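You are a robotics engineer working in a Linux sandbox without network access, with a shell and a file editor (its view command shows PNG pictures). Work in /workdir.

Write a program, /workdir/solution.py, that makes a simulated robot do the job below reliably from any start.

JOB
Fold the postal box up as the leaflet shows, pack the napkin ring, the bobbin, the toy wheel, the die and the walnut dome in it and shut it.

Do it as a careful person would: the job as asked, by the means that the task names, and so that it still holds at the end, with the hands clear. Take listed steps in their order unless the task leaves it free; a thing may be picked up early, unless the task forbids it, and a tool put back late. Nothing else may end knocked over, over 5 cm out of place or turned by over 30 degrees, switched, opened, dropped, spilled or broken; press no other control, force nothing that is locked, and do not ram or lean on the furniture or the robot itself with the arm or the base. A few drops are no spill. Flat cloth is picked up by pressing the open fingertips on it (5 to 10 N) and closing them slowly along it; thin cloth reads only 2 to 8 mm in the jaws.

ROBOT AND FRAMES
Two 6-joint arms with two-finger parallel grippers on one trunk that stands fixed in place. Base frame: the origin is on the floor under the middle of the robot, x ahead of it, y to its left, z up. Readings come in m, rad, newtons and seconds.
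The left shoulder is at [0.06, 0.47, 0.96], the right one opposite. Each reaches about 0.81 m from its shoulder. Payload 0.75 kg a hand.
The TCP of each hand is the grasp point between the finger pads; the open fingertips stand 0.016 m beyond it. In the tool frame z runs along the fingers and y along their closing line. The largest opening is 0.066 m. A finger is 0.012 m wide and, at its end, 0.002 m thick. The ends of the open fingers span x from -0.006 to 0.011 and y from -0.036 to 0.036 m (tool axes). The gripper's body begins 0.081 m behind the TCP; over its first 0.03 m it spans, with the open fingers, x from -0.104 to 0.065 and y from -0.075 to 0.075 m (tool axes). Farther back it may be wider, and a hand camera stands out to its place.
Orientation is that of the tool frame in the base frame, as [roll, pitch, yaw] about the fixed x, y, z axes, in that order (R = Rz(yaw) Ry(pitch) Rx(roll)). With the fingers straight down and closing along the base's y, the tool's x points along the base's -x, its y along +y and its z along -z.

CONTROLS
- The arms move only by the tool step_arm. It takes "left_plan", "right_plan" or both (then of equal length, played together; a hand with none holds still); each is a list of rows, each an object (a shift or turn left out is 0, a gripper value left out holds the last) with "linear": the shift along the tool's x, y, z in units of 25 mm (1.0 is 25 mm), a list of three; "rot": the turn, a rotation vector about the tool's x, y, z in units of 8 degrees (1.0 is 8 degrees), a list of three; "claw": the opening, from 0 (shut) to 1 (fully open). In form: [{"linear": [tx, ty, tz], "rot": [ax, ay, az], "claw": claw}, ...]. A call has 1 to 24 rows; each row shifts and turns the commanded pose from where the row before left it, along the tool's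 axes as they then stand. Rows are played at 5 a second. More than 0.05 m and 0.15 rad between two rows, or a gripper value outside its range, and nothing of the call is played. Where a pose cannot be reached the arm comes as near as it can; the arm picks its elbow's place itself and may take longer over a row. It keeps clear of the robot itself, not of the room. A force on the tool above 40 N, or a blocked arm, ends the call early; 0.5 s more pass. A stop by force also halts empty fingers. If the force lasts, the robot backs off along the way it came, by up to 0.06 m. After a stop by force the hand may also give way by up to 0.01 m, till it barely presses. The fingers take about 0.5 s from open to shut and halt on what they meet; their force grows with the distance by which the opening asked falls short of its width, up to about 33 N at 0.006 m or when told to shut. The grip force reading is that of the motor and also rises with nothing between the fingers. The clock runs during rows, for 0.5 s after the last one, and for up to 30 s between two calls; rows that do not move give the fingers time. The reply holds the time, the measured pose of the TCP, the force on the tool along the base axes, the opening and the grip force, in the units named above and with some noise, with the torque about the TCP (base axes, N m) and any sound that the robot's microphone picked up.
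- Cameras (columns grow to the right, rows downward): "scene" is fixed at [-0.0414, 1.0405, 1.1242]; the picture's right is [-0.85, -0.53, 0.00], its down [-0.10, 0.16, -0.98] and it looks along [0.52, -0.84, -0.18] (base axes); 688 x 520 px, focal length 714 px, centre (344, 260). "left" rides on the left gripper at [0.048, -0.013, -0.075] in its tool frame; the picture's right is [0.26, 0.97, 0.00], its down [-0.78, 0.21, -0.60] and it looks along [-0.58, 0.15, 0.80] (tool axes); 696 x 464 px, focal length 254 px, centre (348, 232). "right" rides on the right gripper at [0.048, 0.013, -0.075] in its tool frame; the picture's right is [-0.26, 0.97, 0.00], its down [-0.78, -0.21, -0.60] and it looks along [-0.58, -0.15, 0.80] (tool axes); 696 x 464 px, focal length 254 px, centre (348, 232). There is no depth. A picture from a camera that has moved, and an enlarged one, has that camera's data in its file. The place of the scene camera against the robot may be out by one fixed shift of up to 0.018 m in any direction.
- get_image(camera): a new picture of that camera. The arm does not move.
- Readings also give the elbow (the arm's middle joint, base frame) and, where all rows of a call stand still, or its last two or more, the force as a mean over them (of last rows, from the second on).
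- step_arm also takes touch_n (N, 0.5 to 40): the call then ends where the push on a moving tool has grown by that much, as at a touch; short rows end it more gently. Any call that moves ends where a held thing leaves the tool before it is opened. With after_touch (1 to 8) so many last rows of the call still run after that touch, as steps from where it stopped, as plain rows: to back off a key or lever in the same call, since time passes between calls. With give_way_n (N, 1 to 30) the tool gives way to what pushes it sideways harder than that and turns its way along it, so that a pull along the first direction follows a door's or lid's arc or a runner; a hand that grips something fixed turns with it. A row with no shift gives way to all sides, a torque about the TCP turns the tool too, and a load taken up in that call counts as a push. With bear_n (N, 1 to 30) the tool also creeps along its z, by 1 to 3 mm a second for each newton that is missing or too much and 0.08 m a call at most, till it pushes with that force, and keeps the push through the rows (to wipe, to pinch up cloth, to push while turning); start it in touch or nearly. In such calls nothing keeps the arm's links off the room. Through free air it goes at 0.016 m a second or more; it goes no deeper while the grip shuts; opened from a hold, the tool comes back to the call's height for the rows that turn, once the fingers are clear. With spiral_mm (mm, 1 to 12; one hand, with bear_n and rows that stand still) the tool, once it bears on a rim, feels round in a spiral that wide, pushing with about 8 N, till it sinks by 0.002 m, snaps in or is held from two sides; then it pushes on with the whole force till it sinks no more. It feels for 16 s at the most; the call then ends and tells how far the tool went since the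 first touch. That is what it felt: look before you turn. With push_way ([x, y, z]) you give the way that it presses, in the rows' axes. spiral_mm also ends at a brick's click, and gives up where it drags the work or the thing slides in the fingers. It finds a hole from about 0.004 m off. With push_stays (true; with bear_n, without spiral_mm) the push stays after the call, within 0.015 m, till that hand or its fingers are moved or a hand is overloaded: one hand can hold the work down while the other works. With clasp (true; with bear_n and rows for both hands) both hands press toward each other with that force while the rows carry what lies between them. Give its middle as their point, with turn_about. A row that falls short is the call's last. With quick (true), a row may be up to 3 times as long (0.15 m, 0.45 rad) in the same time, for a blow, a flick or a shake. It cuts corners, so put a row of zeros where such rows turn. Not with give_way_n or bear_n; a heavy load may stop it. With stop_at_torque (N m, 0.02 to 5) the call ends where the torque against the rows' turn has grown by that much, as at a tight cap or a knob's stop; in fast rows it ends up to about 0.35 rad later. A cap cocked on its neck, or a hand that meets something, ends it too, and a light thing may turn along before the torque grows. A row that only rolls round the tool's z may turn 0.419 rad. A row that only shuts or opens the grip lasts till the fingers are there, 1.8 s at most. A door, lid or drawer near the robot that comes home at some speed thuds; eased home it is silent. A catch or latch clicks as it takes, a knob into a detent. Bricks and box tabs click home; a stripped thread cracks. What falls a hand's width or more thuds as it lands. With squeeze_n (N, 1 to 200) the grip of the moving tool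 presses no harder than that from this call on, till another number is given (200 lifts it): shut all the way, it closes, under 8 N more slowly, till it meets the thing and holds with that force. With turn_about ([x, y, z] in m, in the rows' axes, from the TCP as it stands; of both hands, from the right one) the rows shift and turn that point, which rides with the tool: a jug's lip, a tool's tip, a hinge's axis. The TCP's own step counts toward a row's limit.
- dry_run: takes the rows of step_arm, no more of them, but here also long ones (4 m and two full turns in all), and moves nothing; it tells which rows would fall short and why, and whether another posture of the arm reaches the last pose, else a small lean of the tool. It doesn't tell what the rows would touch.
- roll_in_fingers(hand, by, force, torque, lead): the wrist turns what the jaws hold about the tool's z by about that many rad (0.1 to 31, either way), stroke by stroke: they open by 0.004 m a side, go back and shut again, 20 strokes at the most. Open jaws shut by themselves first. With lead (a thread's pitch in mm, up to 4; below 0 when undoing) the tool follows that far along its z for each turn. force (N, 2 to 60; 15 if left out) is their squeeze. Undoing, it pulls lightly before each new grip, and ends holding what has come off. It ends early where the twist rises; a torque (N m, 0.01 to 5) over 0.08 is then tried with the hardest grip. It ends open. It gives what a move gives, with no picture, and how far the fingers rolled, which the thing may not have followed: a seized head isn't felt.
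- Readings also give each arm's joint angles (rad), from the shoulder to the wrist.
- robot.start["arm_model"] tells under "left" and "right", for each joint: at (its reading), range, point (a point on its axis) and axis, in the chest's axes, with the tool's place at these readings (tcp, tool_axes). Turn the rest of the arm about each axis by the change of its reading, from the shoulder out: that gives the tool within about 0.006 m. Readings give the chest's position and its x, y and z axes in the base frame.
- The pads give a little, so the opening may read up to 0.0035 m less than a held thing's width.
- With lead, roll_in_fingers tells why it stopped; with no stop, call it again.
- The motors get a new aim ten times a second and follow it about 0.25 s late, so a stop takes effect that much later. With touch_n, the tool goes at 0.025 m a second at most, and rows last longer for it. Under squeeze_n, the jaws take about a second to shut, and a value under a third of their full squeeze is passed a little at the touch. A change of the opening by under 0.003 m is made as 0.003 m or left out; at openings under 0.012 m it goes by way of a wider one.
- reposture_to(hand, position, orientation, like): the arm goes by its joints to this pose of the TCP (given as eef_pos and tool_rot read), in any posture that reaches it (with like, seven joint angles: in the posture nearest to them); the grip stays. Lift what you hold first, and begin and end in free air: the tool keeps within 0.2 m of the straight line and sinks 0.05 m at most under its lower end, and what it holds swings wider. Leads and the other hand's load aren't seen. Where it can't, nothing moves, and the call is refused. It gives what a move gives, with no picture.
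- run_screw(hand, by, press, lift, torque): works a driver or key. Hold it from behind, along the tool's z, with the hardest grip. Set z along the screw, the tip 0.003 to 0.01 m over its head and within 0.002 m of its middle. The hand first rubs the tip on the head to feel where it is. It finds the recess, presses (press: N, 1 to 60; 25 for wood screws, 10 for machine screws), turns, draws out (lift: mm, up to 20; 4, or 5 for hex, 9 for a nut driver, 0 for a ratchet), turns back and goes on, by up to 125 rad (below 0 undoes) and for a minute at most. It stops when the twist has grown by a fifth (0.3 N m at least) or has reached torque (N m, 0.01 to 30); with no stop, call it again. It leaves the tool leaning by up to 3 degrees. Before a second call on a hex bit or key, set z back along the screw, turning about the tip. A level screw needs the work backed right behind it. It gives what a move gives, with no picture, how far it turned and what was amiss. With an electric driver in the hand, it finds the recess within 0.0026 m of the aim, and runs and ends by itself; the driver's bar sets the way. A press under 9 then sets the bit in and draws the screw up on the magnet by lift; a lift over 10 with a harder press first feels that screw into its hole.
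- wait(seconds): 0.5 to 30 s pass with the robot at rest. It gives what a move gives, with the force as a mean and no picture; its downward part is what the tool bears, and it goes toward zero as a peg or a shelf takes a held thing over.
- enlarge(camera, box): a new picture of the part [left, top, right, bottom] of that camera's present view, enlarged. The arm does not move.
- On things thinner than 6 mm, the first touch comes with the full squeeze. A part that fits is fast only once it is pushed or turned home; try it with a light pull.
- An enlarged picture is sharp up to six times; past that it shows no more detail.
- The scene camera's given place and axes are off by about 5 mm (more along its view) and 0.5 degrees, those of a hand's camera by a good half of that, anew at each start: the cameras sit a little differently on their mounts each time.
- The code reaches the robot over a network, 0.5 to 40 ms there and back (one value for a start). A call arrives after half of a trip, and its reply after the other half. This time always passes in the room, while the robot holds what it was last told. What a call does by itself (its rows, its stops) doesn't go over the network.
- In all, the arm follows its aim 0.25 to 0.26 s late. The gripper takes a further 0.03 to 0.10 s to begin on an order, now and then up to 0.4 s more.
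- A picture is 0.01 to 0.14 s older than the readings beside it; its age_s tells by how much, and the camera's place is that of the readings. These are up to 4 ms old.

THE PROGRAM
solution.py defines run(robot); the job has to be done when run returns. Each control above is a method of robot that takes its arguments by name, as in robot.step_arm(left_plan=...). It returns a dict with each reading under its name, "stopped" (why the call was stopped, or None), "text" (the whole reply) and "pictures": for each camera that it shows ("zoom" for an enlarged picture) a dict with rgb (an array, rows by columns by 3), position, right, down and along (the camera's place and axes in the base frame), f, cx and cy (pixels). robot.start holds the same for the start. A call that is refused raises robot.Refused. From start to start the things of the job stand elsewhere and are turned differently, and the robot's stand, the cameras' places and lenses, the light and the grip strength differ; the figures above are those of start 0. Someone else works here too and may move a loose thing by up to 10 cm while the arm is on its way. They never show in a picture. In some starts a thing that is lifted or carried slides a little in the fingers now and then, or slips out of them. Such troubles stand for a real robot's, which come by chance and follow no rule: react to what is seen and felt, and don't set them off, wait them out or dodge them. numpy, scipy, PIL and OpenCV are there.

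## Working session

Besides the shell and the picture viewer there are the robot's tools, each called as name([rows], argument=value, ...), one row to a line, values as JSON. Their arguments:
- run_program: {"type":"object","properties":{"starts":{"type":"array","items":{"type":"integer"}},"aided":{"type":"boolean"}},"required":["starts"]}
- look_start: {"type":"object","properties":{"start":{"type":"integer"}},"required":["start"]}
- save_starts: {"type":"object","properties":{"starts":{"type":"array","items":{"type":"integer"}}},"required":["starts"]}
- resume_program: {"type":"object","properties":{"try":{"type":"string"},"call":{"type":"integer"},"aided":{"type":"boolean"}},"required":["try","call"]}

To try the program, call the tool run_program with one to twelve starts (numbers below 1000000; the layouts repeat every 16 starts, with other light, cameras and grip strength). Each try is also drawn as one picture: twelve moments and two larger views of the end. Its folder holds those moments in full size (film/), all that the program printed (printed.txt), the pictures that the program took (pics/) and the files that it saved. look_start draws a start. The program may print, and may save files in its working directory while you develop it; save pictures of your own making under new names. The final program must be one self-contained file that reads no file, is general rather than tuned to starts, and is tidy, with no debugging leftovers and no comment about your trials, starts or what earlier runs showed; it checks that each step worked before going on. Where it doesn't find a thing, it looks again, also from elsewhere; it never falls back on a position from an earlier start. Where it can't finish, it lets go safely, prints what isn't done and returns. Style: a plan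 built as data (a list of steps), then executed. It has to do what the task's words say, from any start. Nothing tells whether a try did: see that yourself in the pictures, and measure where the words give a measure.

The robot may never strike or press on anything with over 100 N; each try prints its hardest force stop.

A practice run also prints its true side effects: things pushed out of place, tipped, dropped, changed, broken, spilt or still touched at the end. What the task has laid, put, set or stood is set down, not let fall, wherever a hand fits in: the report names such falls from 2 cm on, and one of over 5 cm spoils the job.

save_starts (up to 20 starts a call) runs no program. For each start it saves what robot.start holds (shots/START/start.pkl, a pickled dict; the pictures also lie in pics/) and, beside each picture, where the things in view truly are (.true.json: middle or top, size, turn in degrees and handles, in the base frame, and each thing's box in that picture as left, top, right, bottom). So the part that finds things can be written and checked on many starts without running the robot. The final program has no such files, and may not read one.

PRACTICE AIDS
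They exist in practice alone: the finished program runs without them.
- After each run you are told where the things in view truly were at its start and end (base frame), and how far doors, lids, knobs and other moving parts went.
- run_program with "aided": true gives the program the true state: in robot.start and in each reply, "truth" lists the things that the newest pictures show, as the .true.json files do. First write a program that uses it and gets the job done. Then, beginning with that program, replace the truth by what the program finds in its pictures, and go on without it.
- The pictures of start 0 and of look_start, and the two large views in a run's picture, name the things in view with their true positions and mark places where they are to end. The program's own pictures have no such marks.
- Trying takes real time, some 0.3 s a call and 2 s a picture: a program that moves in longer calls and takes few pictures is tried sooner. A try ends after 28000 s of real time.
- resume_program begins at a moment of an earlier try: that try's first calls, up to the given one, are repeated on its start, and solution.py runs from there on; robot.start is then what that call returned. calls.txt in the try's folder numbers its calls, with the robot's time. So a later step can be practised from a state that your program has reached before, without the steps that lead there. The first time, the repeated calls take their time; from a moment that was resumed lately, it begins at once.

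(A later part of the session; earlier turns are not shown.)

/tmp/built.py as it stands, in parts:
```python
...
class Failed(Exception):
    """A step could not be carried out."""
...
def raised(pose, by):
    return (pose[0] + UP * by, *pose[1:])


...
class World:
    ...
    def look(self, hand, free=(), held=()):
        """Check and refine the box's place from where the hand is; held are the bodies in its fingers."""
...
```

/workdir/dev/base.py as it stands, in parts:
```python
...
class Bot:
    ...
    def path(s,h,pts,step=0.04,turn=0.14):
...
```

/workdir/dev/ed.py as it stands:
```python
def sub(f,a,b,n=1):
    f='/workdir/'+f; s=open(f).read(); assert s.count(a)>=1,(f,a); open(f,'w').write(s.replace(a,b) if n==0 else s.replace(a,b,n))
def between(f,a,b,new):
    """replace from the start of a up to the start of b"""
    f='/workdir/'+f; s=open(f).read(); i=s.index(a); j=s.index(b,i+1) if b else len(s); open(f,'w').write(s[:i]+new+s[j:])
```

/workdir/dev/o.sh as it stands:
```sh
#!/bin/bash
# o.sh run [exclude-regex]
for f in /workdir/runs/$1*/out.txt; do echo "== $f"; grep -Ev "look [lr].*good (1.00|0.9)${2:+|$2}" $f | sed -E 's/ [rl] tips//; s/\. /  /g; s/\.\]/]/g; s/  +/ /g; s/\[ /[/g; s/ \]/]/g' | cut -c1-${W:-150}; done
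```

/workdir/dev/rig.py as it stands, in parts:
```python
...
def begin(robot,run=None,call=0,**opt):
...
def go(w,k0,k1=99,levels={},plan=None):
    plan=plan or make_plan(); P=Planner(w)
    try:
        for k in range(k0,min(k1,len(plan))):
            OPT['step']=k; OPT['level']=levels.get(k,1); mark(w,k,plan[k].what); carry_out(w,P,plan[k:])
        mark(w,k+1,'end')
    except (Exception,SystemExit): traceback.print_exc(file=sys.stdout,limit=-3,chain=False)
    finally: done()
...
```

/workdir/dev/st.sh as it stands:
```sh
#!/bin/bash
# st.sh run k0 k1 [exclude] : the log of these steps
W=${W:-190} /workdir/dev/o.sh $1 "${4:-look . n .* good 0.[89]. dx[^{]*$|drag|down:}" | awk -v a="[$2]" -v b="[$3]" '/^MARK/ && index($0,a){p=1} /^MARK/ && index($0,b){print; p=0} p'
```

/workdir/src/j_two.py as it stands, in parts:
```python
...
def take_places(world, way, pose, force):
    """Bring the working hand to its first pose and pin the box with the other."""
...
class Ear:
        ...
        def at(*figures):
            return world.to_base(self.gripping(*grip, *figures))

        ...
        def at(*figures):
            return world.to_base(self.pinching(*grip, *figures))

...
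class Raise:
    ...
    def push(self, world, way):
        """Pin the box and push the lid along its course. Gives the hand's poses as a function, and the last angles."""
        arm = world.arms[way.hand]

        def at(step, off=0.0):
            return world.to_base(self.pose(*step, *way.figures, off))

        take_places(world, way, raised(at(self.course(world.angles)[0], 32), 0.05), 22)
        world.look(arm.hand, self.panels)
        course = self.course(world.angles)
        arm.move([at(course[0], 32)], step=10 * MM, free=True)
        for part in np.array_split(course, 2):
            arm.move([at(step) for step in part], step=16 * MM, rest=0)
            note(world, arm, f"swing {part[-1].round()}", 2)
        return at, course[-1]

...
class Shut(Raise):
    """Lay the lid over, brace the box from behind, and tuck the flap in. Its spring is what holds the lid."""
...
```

View /tmp/a.png

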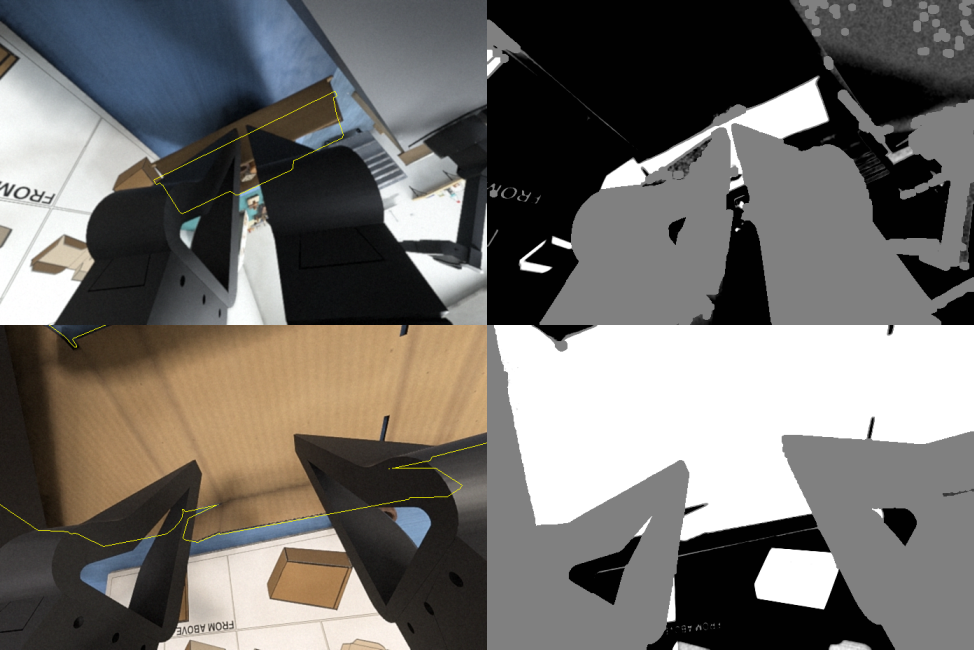

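```bash
cd /workdir; python - <<'E'
import sys; sys.path.insert(0,'/workdir/dev')
from ed import *
f='src/j_two.py'
sub(f,'''        take_places(world, way, raised(at(self.course(world.angles)[0], 32), 0.05), 22)
        world.look(arm.hand, self.panels)
        course = self.course(world.angles)
''','''        course = self.course(world.angles)
        take_places(world, way, raised(at(course[0], 32), 0.05), 22)
''')
E
cat > solution.py <<'E'
import sys; sys.path.insert(0,'/workdir/dev')
from rig import *
_t=Shut.tuck; n=[0]
def tuck(*a):
    n[0]+=1
    if n[0]==1: raise Failed('test')
    _t(*a)
Shut.tuck=staticmethod(tuck)
def run(robot):
    w,k=begin(robot,'099_start5',959,maxfails=2,scene=True); go(w,k,30,levels={28:2,29:2})
E
sed -n '/MARK 200/,/Trying/p' runs/099_start5/out.txt | tail -6 | cut -c1-200; dev/st.sh 099_start7 7 9 'look . n .* good 0.[89]. dx[^{]*$|down:' | cut -c1-200 | tail -32
```

```text
  doubt 0.9  224 look r n 208 good 1.00 dx [9.1 0.7 0.2] err [ 4.7 -1. ] -0.5 
  route from [0.179 0.345] 45 -> here left cost 0.00 score 0.98 {'grip': [-1, 0]} 
  229 look r n 88 good 0.99 dx [0.  0.8 0. ] err [ 5.1 -1.5] -0.3 
 235 pin: r tips [-39.5 -1.8 1.7] [-42. -0.4 1.1] lag [0.7 1.1 1.1] F [-3. -2. 20.] w 3.0/4.0 sq 0
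  236 look l n 68 good 0.97 UNSOUND dx [ 0.3 -1.7  1.7] err [ 4.9 -2.4] -0.3 {'right side': (85, 85), 'right front ear': (-12, -11)}
Trying to turn the right front ear in: the box is not where it was.
 T 322 {inner wall: 1, left front ear: 91, front wall: -2, right side: 82}
MARK 322 650s 538s [8] turn the right back ear in
 route from [0.163 0.299] 52 -> [0.286 0.294] 49 left cost 0.00 score 1.09 {'grip': [1, 0]} 
 T 326 {front wall: -1}
 326 spot die 0.71 moved [-1.5 1.5] err [1.2 -1] {'bob': 19.8, 'wal': 8.1, 'toy': 5.9, 'nap': 16.0, 'die': 7.4}
 329 took die: [266 -131.3 13.5] [240.1 -118.4 13.4] lag [0.6 2 -2.5] F [-0 3 2] w 29.0/0.0 sq 18
 336 left die: [280.4 -114.1 71.4] [246.4 -97 71.4] lag [-1.4 -0.5 -1.5] F [0 -6 -3] w 38.0/38.0 sq 0
Trying to turn the right back ear in: there is no way to carry the die.
 T 341 {right back ear: -8, die: (0.581, 0.031, 0.755, 0)}
 items toy 1.9 0.93 [1.1 -0] die 2.7 0.89 [0.6 -1.5] wal 2.7 0.91 [1.6 -1.5] bob 4.8 0.83 [-0.4 -0] nap 5.8 0.81 [1.6 1.5]
 route from [0.161 0.301] 52 -> [0.286 0.294] 49 left cost 0.00 score 1.09 {'grip': [1, 0]} 
 353 spot die 0.87 moved [0 1.5] err [0.6 -0] {'bob': 17.7, 'wal': 7.2, 'toy': 8.5, 'nap': 16.7, 'die': 3.9}
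 356 took die: [273 -129.6 10.1] [246.8 -117.1 10.2] lag [-0.1 1.3 0.8] F [-0 5 2] w 29.0/0.0 sq 17
 363 left die: [283.9 -112.6 63.6] [249.7 -96.1 63.8] lag [1.1 -0.7 2.8] F [-0 -6 -3] w 38.0/38.0 sq 0
Trying to turn the right back ear in: there is no way to carry the die.
 T 368 {left front ear: 90}
 items toy 1.9 0.93 [0.6 -2.1] bob 2.0 0.94 [-1.4 -1.1] nap 4.4 0.89 [1.1 -0.6]
 items toy 1.6 0.94 [0.5 -2.3] bob 2.0 0.94 [-1.5 -1.3] die 2.8 0.89 [1 -2.3] nap 4.4 0.89 [1 -0.8] wal 6.4 0.76 [1 -2.8]
 route from [0.163 0.301] 52 -> [0.286 0.294] 49 left cost 0.00 score 1.09 {'grip': [1, 0]} 
 384 spot die 0.88 moved [0 1.5] err [1 -0.8] {'bob': 17.6, 'wal': 7.5, 'toy': 8.5, 'nap': 16.5, 'die': 3.6}
 387 took die: [270.7 -127.5 10.9] [244.6 -114.9 10.7] lag [1.6 0.6 0.1] F [-0 5 2] w 29.0/0.0 sq 18
 394 left die: [284.1 -109.5 65.4] [249.8 -93.3 65.5] lag [0.4 -2 1.7] F [0 -6 -3] w 38.0/38.0 sq 0
Trying to turn the right back ear in: there is no way to carry the die.
 T 399 {right back ear: -9, die: (0.581, 0.036, 0.755, 0)}
 items toy 1.7 0.93 [0.9 -1.4] wal 2.4 0.92 [1.4 -1.9] die 3.2 0.87 [0.4 -2.9] nap 4.4 0.85 [1.4 -0.4] bob 5.4 0.81 [-0.6 -0.4]
Traceback (most recent call last):
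 File "/workdir/dev/rig.py", line 104, in go
 OPT['step']=k; OPT['level']=levels.get(k,1); mark(w,k,plan[k].what); carry_out(w,P,plan[k:])
 ~~~~~~~~~^^^^^^^^^^^^^^
 File "/workdir/src/m_run.py", line 49, in carry_out
 raise Failed(f"could not {step.what}")
lib.Failed: could not turn the right back ear in
```

resume_program(try="099_start5", call=959, aided=true)

```text
start 5: the program ran to its end; ended at 2026 s after 72 calls; force stops 1, the hardest at 40 N; side effects: none; picture: runs/101_start5/film.png
truly, at the start (base frame, m): postal box middle [0.314, -0.273, 0.741], turned 130.0 degrees; napkin ring middle [0.455, 0.01, 0.754], turned -165.0 degrees; postal box inside top [0.312, -0.274, 0.743], turned 130.0 degrees; bobbin middle [0.572, -0.046, 0.756], turned -160.0 degrees; toy wheel middle [0.501, -0.078, 0.75], turned -154.0 degrees; die middle [0.609, -0.084, 0.755], turned -137.0 degrees; walnut dome middle [0.552, -0.155, 0.754], turned -124.0 degrees; leaflet middle [0.445, -0.469, 0.873], turned -135.0 degrees; postal box left front ear middle [0.464, -0.281, 0.741], turned to -0.0 degrees (shut 90.0, open 0.0); postal box left side middle [0.38, -0.352, 0.741], turned to 0.0 degrees (shut 90.0, open 0.0); postal box front wall middle [0.397, -0.203, 0.741], turned to -0.0 degrees (shut 90.0, open 0.0); postal box wall top middle [0.416, -0.187, 0.741], turned to 0.0 degrees (shut 90.0, open 0.0); postal box inner wall middle [0.435, -0.172, 0.741], turned to 0.0 degrees (shut 90.0, open 0.0); postal box left back ear middle [0.297, -0.421, 0.741], turned to 0.0 degrees (shut 90.0, open 0.0); postal box right front ear middle [0.332, -0.123, 0.741], turned to -0.0 degrees (shut 90.0, open 0.0); postal box back wall middle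 [0.23, -0.342, 0.741], turned to -0.0 degrees (shut 90.0, open 0.0)
truly, at the end (base frame, m): postal box middle [0.458, -0.083, 0.741], turned 143.0 degrees; napkin ring middle [0.463, -0.135, 0.757], turned 121.0 degrees; postal box inside top [0.457, -0.084, 0.743], turned 143.0 degrees; bobbin middle [0.453, -0.086, 0.759], turned 137.0 degrees; toy wheel middle [0.404, -0.094, 0.753], turned 38.0 degrees; die middle [0.497, -0.079, 0.758], turned -162.0 degrees; walnut dome middle [0.449, -0.043, 0.757], turned -36.0 degrees; postal box wall top middle [0.508, -0.016, 0.785], turned to 82.5 degrees (shut 90.0, open 0.0); postal box inner wall middle [0.506, -0.019, 0.764], turned to 96.4 degrees (shut 90.0, open 0.0); postal box front wall middle [0.51, -0.014, 0.763], turned to 89.4 degrees (shut 90.0, open 0.0); postal box right side middle [0.393, -0.033, 0.763], turned to 88.7 degrees (shut 90.0, open 0.0); postal box right lid wing middle [0.337, -0.113, 0.859], turned to 86.7 degrees (shut 90.0, open 0.0); postal box lid flap middle [0.398, -0.162, 0.946], turned to 58.9 degrees (shut 90.0, open 0.0); postal box right back ear middle [0.361, -0.115, 0.763], turned to 87.5 degrees (shut 90.0, open 0.0); postal box lid middle [0.389, -0.173, 0.856], turned to 39.9 degrees (shut 90.0, open 0.0); postal box left side middle [0.523, -0.132, 0.763], turned to 88.7 degrees (shut 90.0, open 0.0)
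truly, parts that move: postal box left front ear turns from 90 (shut) to 0 (open) degrees: -0 at the start, -37.7 to 170.1 on the way, 89.5 at the end; postal box left side turns from 90 (shut) to 0 (open) degrees: 0 at the start, 0 to 151.6 on the way, 88.7 at the end; postal box front wall turns from 90 (shut) to 0 (open) degrees: -0 at the start, -0.8 to 90.7 on the way, 89.4 at the end; postal box wall top turns from 90 (shut) to 0 (open) degrees: 0 at the start, -0.2 to 84.8 on the way, 82.5 at the end; postal box inner wall turns from 90 (shut) to 0 (open) degrees: 0 at the start, -0.3 to 126.9 on the way, 96.4 at the end; postal box left back ear turns from 90 (shut) to 0 (open) degrees: 0 at the start, -38.2 to 171.2 on the way, 89.2 at the end; postal box right front ear turns from 90 (shut) to 0 (open) degrees: -0 at the start, -30.9 to 169.3 on the way, 89.5 at the end; postal box back wall turns from 90 (shut) to 0 (open) degrees: -0 at the start, -2.5 to 90.6 on the way, 50.2 at the end
```

```bash
cd /workdir; dev/st.sh 101 28 31 'look . n .* good 0.[89]. dx[^{]*$|drag|down:' | cut -c1-170
```

```text
MARK 959 0s 0s [28] shut the lid
 route from [0.215 0.365] 54 -> here right cost 0.36 score 0.63 {'figures': (1, 28, 32)} 
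 T 964 {walnut dome: (0.399, -0.066, 0.757, 0)}
Trying to shut the lid: the left arm fell short.
 doubt 3.9 972 look l n 230 good 0.86 dx [2 2.9 0] err [5 -1.2] 0.1 {'back wall': (25, 26), 'lid': (-1, -2)}
 route from [0.214 0.368] 54 -> [0.249 0.393] 54 right cost 0.17 score 1.01 {'figures': (1, 15, 32)} 
 T 986 {box: (0.444, -0.101, 53.0, 0), napkin ring: (0.449, -0.152, 0.757, 0), bobbin: (0.439, -0.104, 0.759, 0), toy wheel: (0.39, -0.111, 0.753, 0), die: (0.484, -0.095
 route from [0.245 0.389] 53 -> here right cost 0.51 score 0.69 {'figures': (1, 28, 32)} 
 T 991 {lid: -1}
 997 pin: [83.3 37.1 45.2] [80.9 35.8 46.8] lag [1.2 -1.3 1] F [1 8 18] w 3.2/4.0 sq 0
 1000 swing [74 8]: [-124.6 4.3 171.1] [-124.6 -1.2 168.1] lag [1.6 -0.3 2.7] F [-4 3 -0] w 6.3/6.0 sq 0
 T 1001 {front wall: 90, lid: 6}
 1002 swing [88 48]: [-38.2 5.1 98.7] [-38.2 -0.5 95.7] lag [-1.5 -1.1 -3.6] F [0 -2 3] w 6.3/6.0 sq 0
 T 1003 {lid: 44, back wall: 91}
 1005 level: [-29 5.7 72.7] [-29 0.2 69.7] lag [-0.9 -1.8 -3.6] F [-3 2 4] w 6.3/6.0 sq 0
 T 1006 {lid: 67, right lid wing: 86, left back ear: 90, right back ear: 90}
 T 1009 {lid: 68}
 1011 on lid: [99.6 0.7 81.8] [47.7 0.3 87] lag [0.4 -0.4 1.8] F [-2 -7 -0] w 52.2/52.0 sq 0
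 T 1012 {lid: 73, front wall: 89}
 1020 braced: [-91.2 0.1 28.5] [-137.7 9.6 1] lag [-0.3 0.1 -0.7] F [-7 -0 27] w 54.8/56.0 sq 0
 T 1021 {back wall: 90, wall top: 82, lid: 72}
Trying to shut the lid: test.
 T 1031 {right lid wing: 87, right back ear: 88, box: (0.458, -0.083, 53.0, 0), napkin ring: (0.463, -0.135, 0.757, 0), bobbin: (0.453, -0.086, 0.759, 0), toy wheel: (0.4
 route from [0.267 0.386] 53 -> [0.269 0.369] 54 right cost 0.26 score 1.01 {'figures': (-1, 28, 32)} 
Trying to shut the lid: no hand can slide the box.
Traceback (most recent call last):
 File "/workdir/dev/rig.py", line 106, in go
 OPT['step']=k; OPT['level']=levels.get(k,1); mark(w,k,plan[k].what); carry_out(w,P,plan[k:])
 ~~~~~~~~~^^^^^^^^^^^^^^
 File "/workdir/src/m_run.py", line 53, in carry_out
 take_stock(world, step)
 ~~~~~~~~~~^^^^^^^^^^^^^
 File "/workdir/dev/rig.py", line 75, in counted_stock
 if OPT['fails']>OPT.get('maxfails',2): raise SystemExit
 ^^^^^^^^^^^^^^^^
SystemExit
```

```bash
cd /workdir; cat src/l_plan.py
```

```text
# ---------------------------------------------------------------- where the box has to lie for each step

ENOUGH = 0.15                                                   # the least score at which a way is taken


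def fitness(way, hand, places, world, solids):
    """How well a hand can go a way with the box at each place; 1 is ample room in the joints and all round."""
    t, B = box_frame(places)
    fit = np.full(len(places), -1.0)
    wrists = placed(way.p - 0.2 * way.R[..., 2], t, B) - shoulder(hand)
    i = np.flatnonzero((wrists ** 2).sum(2).max(1) < 0.602 ** 2)
    if len(i):
        p, R = placed(way.p, t[i], B[i]), B[i, None] @ way.R
        q = inverse(hand, p, R)
        fit[i] = np.minimum(joint_margin(q) / 0.12, -distance(placed(way.support, t[i], B[i]), [world.table]).max(1) / 0.012)
        p, R, q, i = (part[fit[i] > 0] for part in (p, R, q, i))
    if len(i):
        gaps = np.minimum(distance(placed(way.outline, t[i], B[i]), solids).min(1),
                          distance(link_points(hand, q, p, R), solids).min((1, 2)) - 0.035)
        fit[i] = np.minimum(fit[i], gaps / 0.015)
    return np.minimum(fit, 1.3) - way.cost


def best_ways(ways, places, world, solids):
    """For each place the best score, and the numbers of that way, of its hand and of the other hand's ways."""
    front = int(level(world.place[2]) @ (shoulder("right") - shoulder("left")) > 0)
    best, choice, known = np.full(len(places), -1.0), np.zeros((len(places), 4), int), {}
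    for k in np.argsort([way.cost for way in ways]):
        way = ways[k]
        if not all(len(suit) for _, suit in way.helpers):
            continue
        for h in {None: (0, 1), "left": (0,), "right": (1,), "front": (front,), "back": (1 - front,)}[way.role]:
            i = np.flatnonzero(best < 1.3 - way.cost)
            score, picked = fitness(way, HANDS[h], places[i], world, solids), np.tile([k, h, 0, 0], (len(i), 1))
            for n, (holders, suit) in enumerate(way.helpers):
                if (h, n) not in known:
                    known[h, n] = np.array([fitness(other, HANDS[1 - h], places, world, solids) for other in holders])
                scores = known[h, n][suit][:, i]
                score, picked[:, 2 + n] = np.minimum(score, scores.max(0)) + 0.01 * score, suit[scores.argmax(0)]
            better = score > best[i]
            best[i[better]], choice[i[better]] = score[better], picked[better]
    return best, choice


def chosen(ways, choice):
    way = ways[choice[0]]
    way.hand, way.holders = HANDS[choice[1]], [holders[k] for (holders, _), k in zip(way.helpers, choice[2:])]
    for holder in way.holders:
        holder.hand = HANDS[1 - choice[1]]
    return way


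def card_points(angles):
    """Points along the card's cut edges and over its panels, box frame."""
    frames = panel_frames(angles)
    grid = np.array(list(product(np.arange(-320, 180, 30), np.arange(-120, 121, 30)))) * MM
    return np.vstack([edge_points(angles, slice(None, None, 6))[0]] + [
        grid[inside(PANELS[name]["poly"], grid)] @ R[:, :2].T + t for name, (R, t) in frames.items()])


def lying(stages, places, world):
    """How well the card lies at each place, at all these angles: clear of what stands round it, its base on the table."""
    t, B = box_frame(places)
    base = np.c_[PANELS["base"]["poly"], np.zeros(4)]
    pts = np.unique(np.vstack([card_points(angles) for angles in stages]).round(4), axis=0)
    return np.minimum(distance(placed(pts, t, B), world.fixed).min(1) / 0.012,
                      -distance(placed(base, t, B), [world.table]).max(1) / 0.01)


def stages_of(step, angles):
    """The card's angles before a step, half way and after it."""
    after = step.result(angles)
    return [angles, {name: (angles[name] + after[name]) / 2 for name in angles}, after]


def low_points(angles, ways=()):
    """Where the card and the hands come as low as the things stand, box frame."""
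    pts = np.vstack([card_points(angles), *(way.outline for way in ways)])
    return pts[pts[:, 2] < 0.042]


class Planner:
    """Chooses a place of the box for each step, gets it there, and clears the things out of its way."""

    def __init__(self, world):
        self.world, self.known, self.tables, self.reaches = world, {}, {}, {}
        self.passed_on, self.failed = set(), []
        centre, axes_of, half, _ = world.table

        def grid(margin, *steps):
            spans = (np.arange(margin - size, size - margin, step) for size, step in zip(half, steps))
            return centre[:2] + np.array(list(product(*spans))) @ axes_of[:2, :2].T

        square = np.arctan2(*axes_of[1::-1, 0])
        square += np.pi * (abs(wrap(square - world.place[2])) > np.pi / 2)
        headings = {round(wrap(square + a * DEG - world.place[2]) / (4 * DEG)) for a in (-10, 0, 10)} | {0}
        places = np.array([(*spot, world.place[2] + k * 4 * DEG) for spot in grid(0.08, 0.02, 0.012) for k in headings])
        near = np.min([np.linalg.norm(places[:, :2] - shoulder(hand)[:2], axis=1) for hand in HANDS], 0) < 0.7
        self.places = places[near & (lying([dict.fromkeys(NAMES[1:], 90 * DEG)], places, world) > 0.5)]
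        spots = grid(0.04, 0.02, 0.02)
        free = distance(np.c_[spots, np.full(len(spots), TABLE + 0.045)], world.fixed) > 0.045
        self.spots = spots[free & (np.linalg.norm(spots - world.place[:2] - 0.25 * level(square)[:2], axis=1) < 0.45)]

    def ways(self, step, angles):
        key = step, *(round(a / (6 * DEG)) for a in angles.values())
            self.known[key] = step.ways(angles)
            for way in self.known[key]:
                way.cost += sum(0.15 for failed, R in self.failed if failed is step and np.abs(way.R[1] - R).max() < 0.08)

    def distrust(self, step, way):
        """Prefer other ways to one that has failed."""
        self.failed.append((step, way.R[1]))
        self.known, self.tables = ({key: value for key, value in kept.items() if key[0] is not step}
                                   for kept in (self.known, self.tables))

    def scores(self, step, angles, places, slack=0.0):
        """The step's ways, with the best score and the choice among them at each place."""
        ways, lies = self.ways(step, angles), lying(stages_of(step, angles), places, self.world) + slack
        score, choice = np.full(len(lies), -1.0), np.zeros((len(lies), 4), int)
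        if isinstance(step, Pack):
            score = step.scores(self.world, ways, angles, places) if step.name in self.world.items else lies
        else:
            score[lies > 0], choice[lies > 0] = best_ways(ways, places[lies > 0], self.world, self.world.fixed)
        return ways, np.minimum(score, lies), choice

    def room_left(self, ways, choice, angles, places, names):
        """How far the card and the hand stay from each of these things, at each place."""
        t, B = box_frame(places)
        at = np.einsum("kni,nij->nkj", np.array([self.world.items[name] for name in names]).reshape(-1, 1, 3) - t, B)
        gaps = cKDTree(low_points(angles)[:, :2]).query(at[..., :2])[0]
        for k in np.unique(choice[:, 0]):
            pts, i = ways[k].outline[ways[k].outline[:, 2] < 0.042, :2], choice[:, 0] == k
            gaps[i] = np.minimum(gaps[i], cKDTree(pts).query(at[i, :, :2])[0])
        return gaps

    def route(self, steps, stuck=(), drags=0):
        """For each step a place of the box, the way that suits there, the card's angles and the cost."""
        world, places, names = self.world, np.vstack([self.world.place, self.places]), list(self.world.items)
        moved = np.array(list(product((0, 1), repeat=len(names))), bool).reshape(2 ** len(names), -1)
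        value = (0.4 * moved.sum(1) ** 2 + moved @ [50 * (name in stuck) for name in names])[:, None]
        last = np.zeros(1, int)
        angles, stages, stay, loaded = world.angles, [], True, bool(world.packed)
        for step in steps:
            key = step, *(at.tobytes() for at in world.items.values() if isinstance(step, Pack))
            if key not in self.tables:
                self.tables[key] = angles, *self.scores(step, angles, self.places)
            planned, ways, score, choice = self.tables[key]
            here = self.scores(step, planned if stages else angles, places[:1], 0.5) if stay else (ways, [-1], choice[:1])
            score, choice, stay = np.r_[here[1], score], np.vstack([here[2], choice]), here[1][0] > ENOUGH
            i = np.flatnonzero(score >= min(ENOUGH, score.max()))
            cost = np.where(score[i] > ENOUGH, (1.3 - np.minimum(score[i], 1.3)) ** 3, 20)
            gaps = np.vstack([self.room_left(w, choice[k], angles, places[k], names) + slack
                              for w, k, slack in ((here[0], i[i == 0], 0.008), (ways, i[i > 0], 0))])
            apart = np.linalg.norm(places[last, None, :2] - places[i, :2], axis=2)
            spin = np.abs(wrap(places[last, None, 2] - places[i, 2]))
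            moving = np.where(spin <= 1.8 * apart, 0.8 + 2 * apart + spin, 30) * (last[:, None] != i)
            moving *= 1 + loaded + max(drags - 1, 0) * (not stages)
            total = value[:, :, None].astype("f4") + moving.astype("f4")
            value = total.min(1) + cost + 40 * (~moved @ (gaps < 0.04).T)
            stages.append((i, total.argmin(1), cost, (here[0], ways), choice, angles))
            angles, last = step.result(angles), i
            if isinstance(step, Pack):
                moved, loaded = moved | (np.array(names) == step.name), True
        (subset, k), route = np.unravel_index(value.argmin(), value.shape), []
        for i, before, cost, ways, choice, angles in stages[::-1]:
            route.insert(0, (places[i[k]], ways[int(i[k] > 0)], choice[i[k]], angles, cost[k]))
            k = before[subset, k]
        return route

    def taken(self, route):
        """The table's ground that the card and the low parts of the hands need along a route."""
        last = self.world.place
        pts = [placed(low_points(self.world.angles), *box_frame(last))]
        for place, ways, choice, angles, _ in route:
            pts.append(placed(low_points(angles, [ways[choice[0]]]), *box_frame(place)))
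            between = np.linspace(last, place, int(np.linalg.norm((place - last)[:2]) / 0.03) + 2)[1:-1]
            pts += list(placed(low_points(angles), *box_frame(between)))
            last = place
        return cKDTree(np.vstack(pts)[:, :2])

    def reach(self, hand, lean):
        """How well a hand, at a lean, can hold a thing on each spot of the bare table."""
        if (hand, lean) not in self.reaches:
            p, R = holding("walnut dome", self.spots, lean, YAWS)
            score = np.minimum(joint_margin(inverse(hand, p, R)[..., None, :]) / 0.12, 1.3)
            i, j = np.nonzero(score > 0)
            score[i, j] = np.minimum(score[i, j], distance(placed(CORNERS, p[i, j], R[j]), self.world.fixed).min(1) / 0.02)
            self.reaches[hand, lean] = score.max(1) - (lean / 75) ** 2
        return self.reaches[hand, lean]

    def free_spots(self, name, ground):
        others = np.array([at[:2] for other, at in self.world.items.items() if other != name] + [(9, 9)])
        return (np.linalg.norm(self.spots[:, None] - others, axis=2).min(1) > 0.068) & (ground.query(self.spots)[0] > 0.048)

    def stand(self, name, merit, onward):
        """Stand a thing on the spot of the highest merit that it can be brought to and taken on from."""
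        world, best = self.world, (0, None)
        options, was = picks(world, name), world.items[name]
        can = np.max([np.minimum(score.max(), self.reach(*key)) for key, (score, _) in options.items()] + [0 * merit], 0)
        merit = np.where((can > 0) & (merit > 0), merit + np.minimum(can, 0.6), 0) - np.linalg.norm(self.spots - was[:2], axis=1)
        for k in np.argsort(-merit)[:40]:
            choice = merit[k] > 0 and best[0] < 0.5 and transport(world, name, options, self.spots[k])
            if choice:
                world.items[name] = np.r_[self.spots[k], choice[4]]
                best = max(best, (min(choice[0], onward()), k), key=lambda option: option[0])
                world.items[name] = was
        return best[1] is not None and carry(world, name, self.spots[best[1]])

    def park(self, name, route, packing):
        """Stand a thing off a route's ground, best where it is handy for packing, or else where the other hand can take it."""
        def easily():
            now = max((score.max() - abs(lean) / 150 for (_, lean), (score, _) in picks(self.world, name).items()), default=0)
            return max(now / 5, min(now, self.scores(packing[0], packing[1][3], packing[1][0][None])[1][0]))

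        ground = self.taken(route)
        keys, free = list(product(HANDS, LEANS)), self.free_spots(name, ground)
        handy = np.max([self.reach(*key) - abs(key[1]) / 100 for key in keys], 0) * free
        if self.stand(name, handy, easily):
            return True
        if name in self.passed_on:
            return False
        self.passed_on.add(name)
        tried = picks(self.world, name)
        onward = np.max([np.minimum(self.reach(*key), np.minimum(self.reach(*key), handy).max())
                         for key in keys if key not in tried] + [0 * handy], 0)
        return self.stand(name, onward * self.free_spots(name, self.taken([])), easily)

    def bring_nearer(self, name, to):
        """Stand a thing where a hand can take it on to a place in the box."""
        def onward():
            return (transport(world, name, picks(world, name), to, floor) or [0])[0]

        world, floor = self.world, TABLE + 2 * HALF
        merit = np.max([np.minimum(self.reach(hand, lean), hold_scores(
            world, hand, name, to, lean, YAWS, ITEMS[name][0] * MM + 0.008, floor).max()) for hand, lean in product(HANDS, LEANS)], 0)
        self.stand(name, merit * self.free_spots(name, self.taken([])), onward)

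    def drag(self, to):
        """Press both fingertips on the card and slide it to a place, or as far that way as one hand can."""
        world, ways = self.world, []
        start, walls = world.place.copy(), panel_solids(world.angles, 5 * MM)
        held = [item_solid(name, np.r_[world.point_in_box(np.r_[at[:2], 0])[:2]], HALF) for name, at in world.packed.items()]
        spots = [(u, v) for u in (0, 35, -35) for v in (0, 35, -35)]
        if bend(world.angles, "back wall") < 3:
            spots += [(-180, 0), (-240, 0)]
        for (u, v), yaw, lean, opening in product(spots, range(0, 360, 45), (0, 15, -15, 30, -30, 42, -42), (56, 8)):
            if opening > 8 or held:
                R = axes(-UP, level(yaw * DEG)) @ turn(Y_ * lean * DEG)
                at = np.array([u, v, 1.5 + 4.8 * abs(sin(lean))]) * MM
                pose = at - R @ TIP, R, opening * MM
                tips = [at * [1, 1, 0] + s * R[:, 1] * opening * MM / 2 for s in (1, -1)]
                way = Way([raised(pose, 0.06), pose], (lean / 60) ** 2 + np.hypot(u + 40, v) / 900 + (opening < 56) / 4, tips)
                if way.room(walls, walls + held) > 0:
                    ways.append(way)
        across = world.table[1][:2, 1]
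        sideways = np.r_[across * ((to - start)[:2] @ across), 0]
        for corner in (to, start + sideways, to - sideways):
            path = np.linspace(start, corner, 7)
            lies = lying([world.angles], path, world)
            if lies.min() > min(lies[0], lies[-1], 0.6) - 0.2 and np.linalg.norm((corner - start)[:2]) > 0.01:
                break
        else:
            path = np.linspace(start, to, 7)
        solids = world.fixed + [item_solid(*item) for item in world.items.items()]
        scores = np.array([[np.minimum.accumulate(fitness(way, hand, path, world, solids)) for hand in HANDS] for way in ways])
        if not ways or scores[..., 1].max() <= ENOUGH:
            raise Failed("no hand can slide the box")
        merit = np.where(scores > ENOUGH, scores + np.arange(7), -1)[..., 1:]
        k, h, far = np.unravel_index(merit.argmax(), merit.shape)
        self.slide(ways[k], world.arms[HANDS[h]], path[far + 1])

    def slide(self, way, arm, end):
        world, start = self.world, self.world.place.copy()
        world.rest(HANDS[arm.hand == "left"])
        world.travel(arm.hand, world.to_base(way.pose(0)))
        world.look(arm.hand)
        if np.linalg.norm((world.place - start)[:2]) > 0.025:
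            return
        start = world.place.copy()
        pose = world.to_base(way.pose(1))
        arm.move([raised(pose, 10 * MM)], step=12 * MM, free=True)
        arm.move([pose], step=4 * MM, rest=0)
        arm.bear(pose, 12)
        first, length = arm.tip(), np.linalg.norm((end - start)[:2])
        pull = np.r_[unit((end - start)[:2]), 0] * 4
        for part in np.array_split(np.linspace(start, end, int(length / 0.01) + 5)[1:], int(length / 0.06) + 1):
            arm.press([(t + B @ way.p[1], B @ way.R[1]) for t, B in zip(*box_frame(part))], 12, step=14 * MM, shove=pull)
            note(world, arm, "drag")
        share = (arm.tip() - first)[:2] @ (end - start)[:2] / length ** 2
        p, R = arm.pose()
        arm.move([(p + UP * 0.015, R), (p + UP * 0.08, R, OPEN)], step=15 * MM)
        world.shift(start + (end - start) * np.clip(share, 0, 1.1))
        world.disturbed(4 * MM + 0.05 * length, 3 * DEG)
        world.inspect(arm.hand)

    def prepare(self, steps):
        """Make the first of these steps possible, and give the way to do it."""
        world, stuck, drags = self.world, set(), 0
        for _ in range(16):
            route = self.route(steps, stuck, drags)
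            if not drags and (route[0][0] != world.place).any():            # go by the card's angles as they have turned out
                self.tables = {key: table for key, table in self.tables.items()
                               if key[0] is not steps[0] or table[1] is self.ways(steps[0], world.angles)}
                route = self.route(steps, stuck)
            place, ways, choice, _, cost = route[0]
            report(world, route)
            if cost > 10:
                raise Failed("there is no place for the box where the hands can do this")
            now, moving = self.taken(route[:1]), (place != world.place).any()
            in_way = [name for name, at in world.items.items() if now.query(at[:2])[0] < 0.03 + 0.008 * moving
                      and name not in stuck and (moving or not isinstance(steps[0], Pack))]
            if in_way:
                in_way.sort(key=lambda name: -max((score.max() for score, _ in picks(world, name).values()), default=0))
                packing = {step.name: (step, stage) for step, stage in zip(steps, route) if isinstance(step, Pack)}
                stuck = set() if any(self.park(name, route, packing[name]) for name in in_way) else stuck | set(in_way)
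            elif moving:
                self.drag(place)
                drags += 1
            else:
                return chosen(ways, choice)
        raise Failed("the box could not be brought into place")
```

```bash
cd /workdir && wc -l src/*.py && cat solution.py | head -60 && ls dev
```

```text
    90 src/a_math.py
    95 src/b_card.py
   238 src/c_vision.py
   302 src/d_arm.py
   154 src/e_space.py
   305 src/f_world.py
   158 src/g_survey.py
   161 src/h_things.py
   262 src/i_fold.py
   656 src/j_two.py
   193 src/k_items.py
   325 src/l_plan.py
    82 src/m_run.py
  3021 total
import sys; sys.path.insert(0,'/workdir/dev')
from rig import *
_t=Shut.tuck; n=[0]
def tuck(*a):
    n[0]+=1
    if n[0]==1: raise Failed('test')
    _t(*a)
Shut.tuck=staticmethod(tuck)
def run(robot):
    w,k=begin(robot,'099_start5',959,maxfails=2,scene=True); go(w,k,30,levels={28:2,29:2})
__pycache__
base.py
build.py
cal1.pkl
cal1.py
cal2.py
cal3.py
card.py
dry.py
dryall.sh
ed.py
env1.py
exp.py
fake.py
fing1.py
fl.py
gap.py
geo1.py
geo2.py
geo3.py
id.py
id2.py
id3.py
jl.py
jl2.py
lagfit.py
lagkf.py
lg.py
lib.py
mont.py
mount.py
o.sh
ov.sh
plot.py
prim.py
prim2.py
prim3.py
prim4.py
prim5.py
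prim6.py
prim7.py
prim8.py
recal.py
reg.py
reg2.py
rig.py
s.sh
sc2.py
selfcol.py
shots.py
show.sh
sol_whole.py
st.sh
stand.py
true_poses.npy
views.py
vis.py
```

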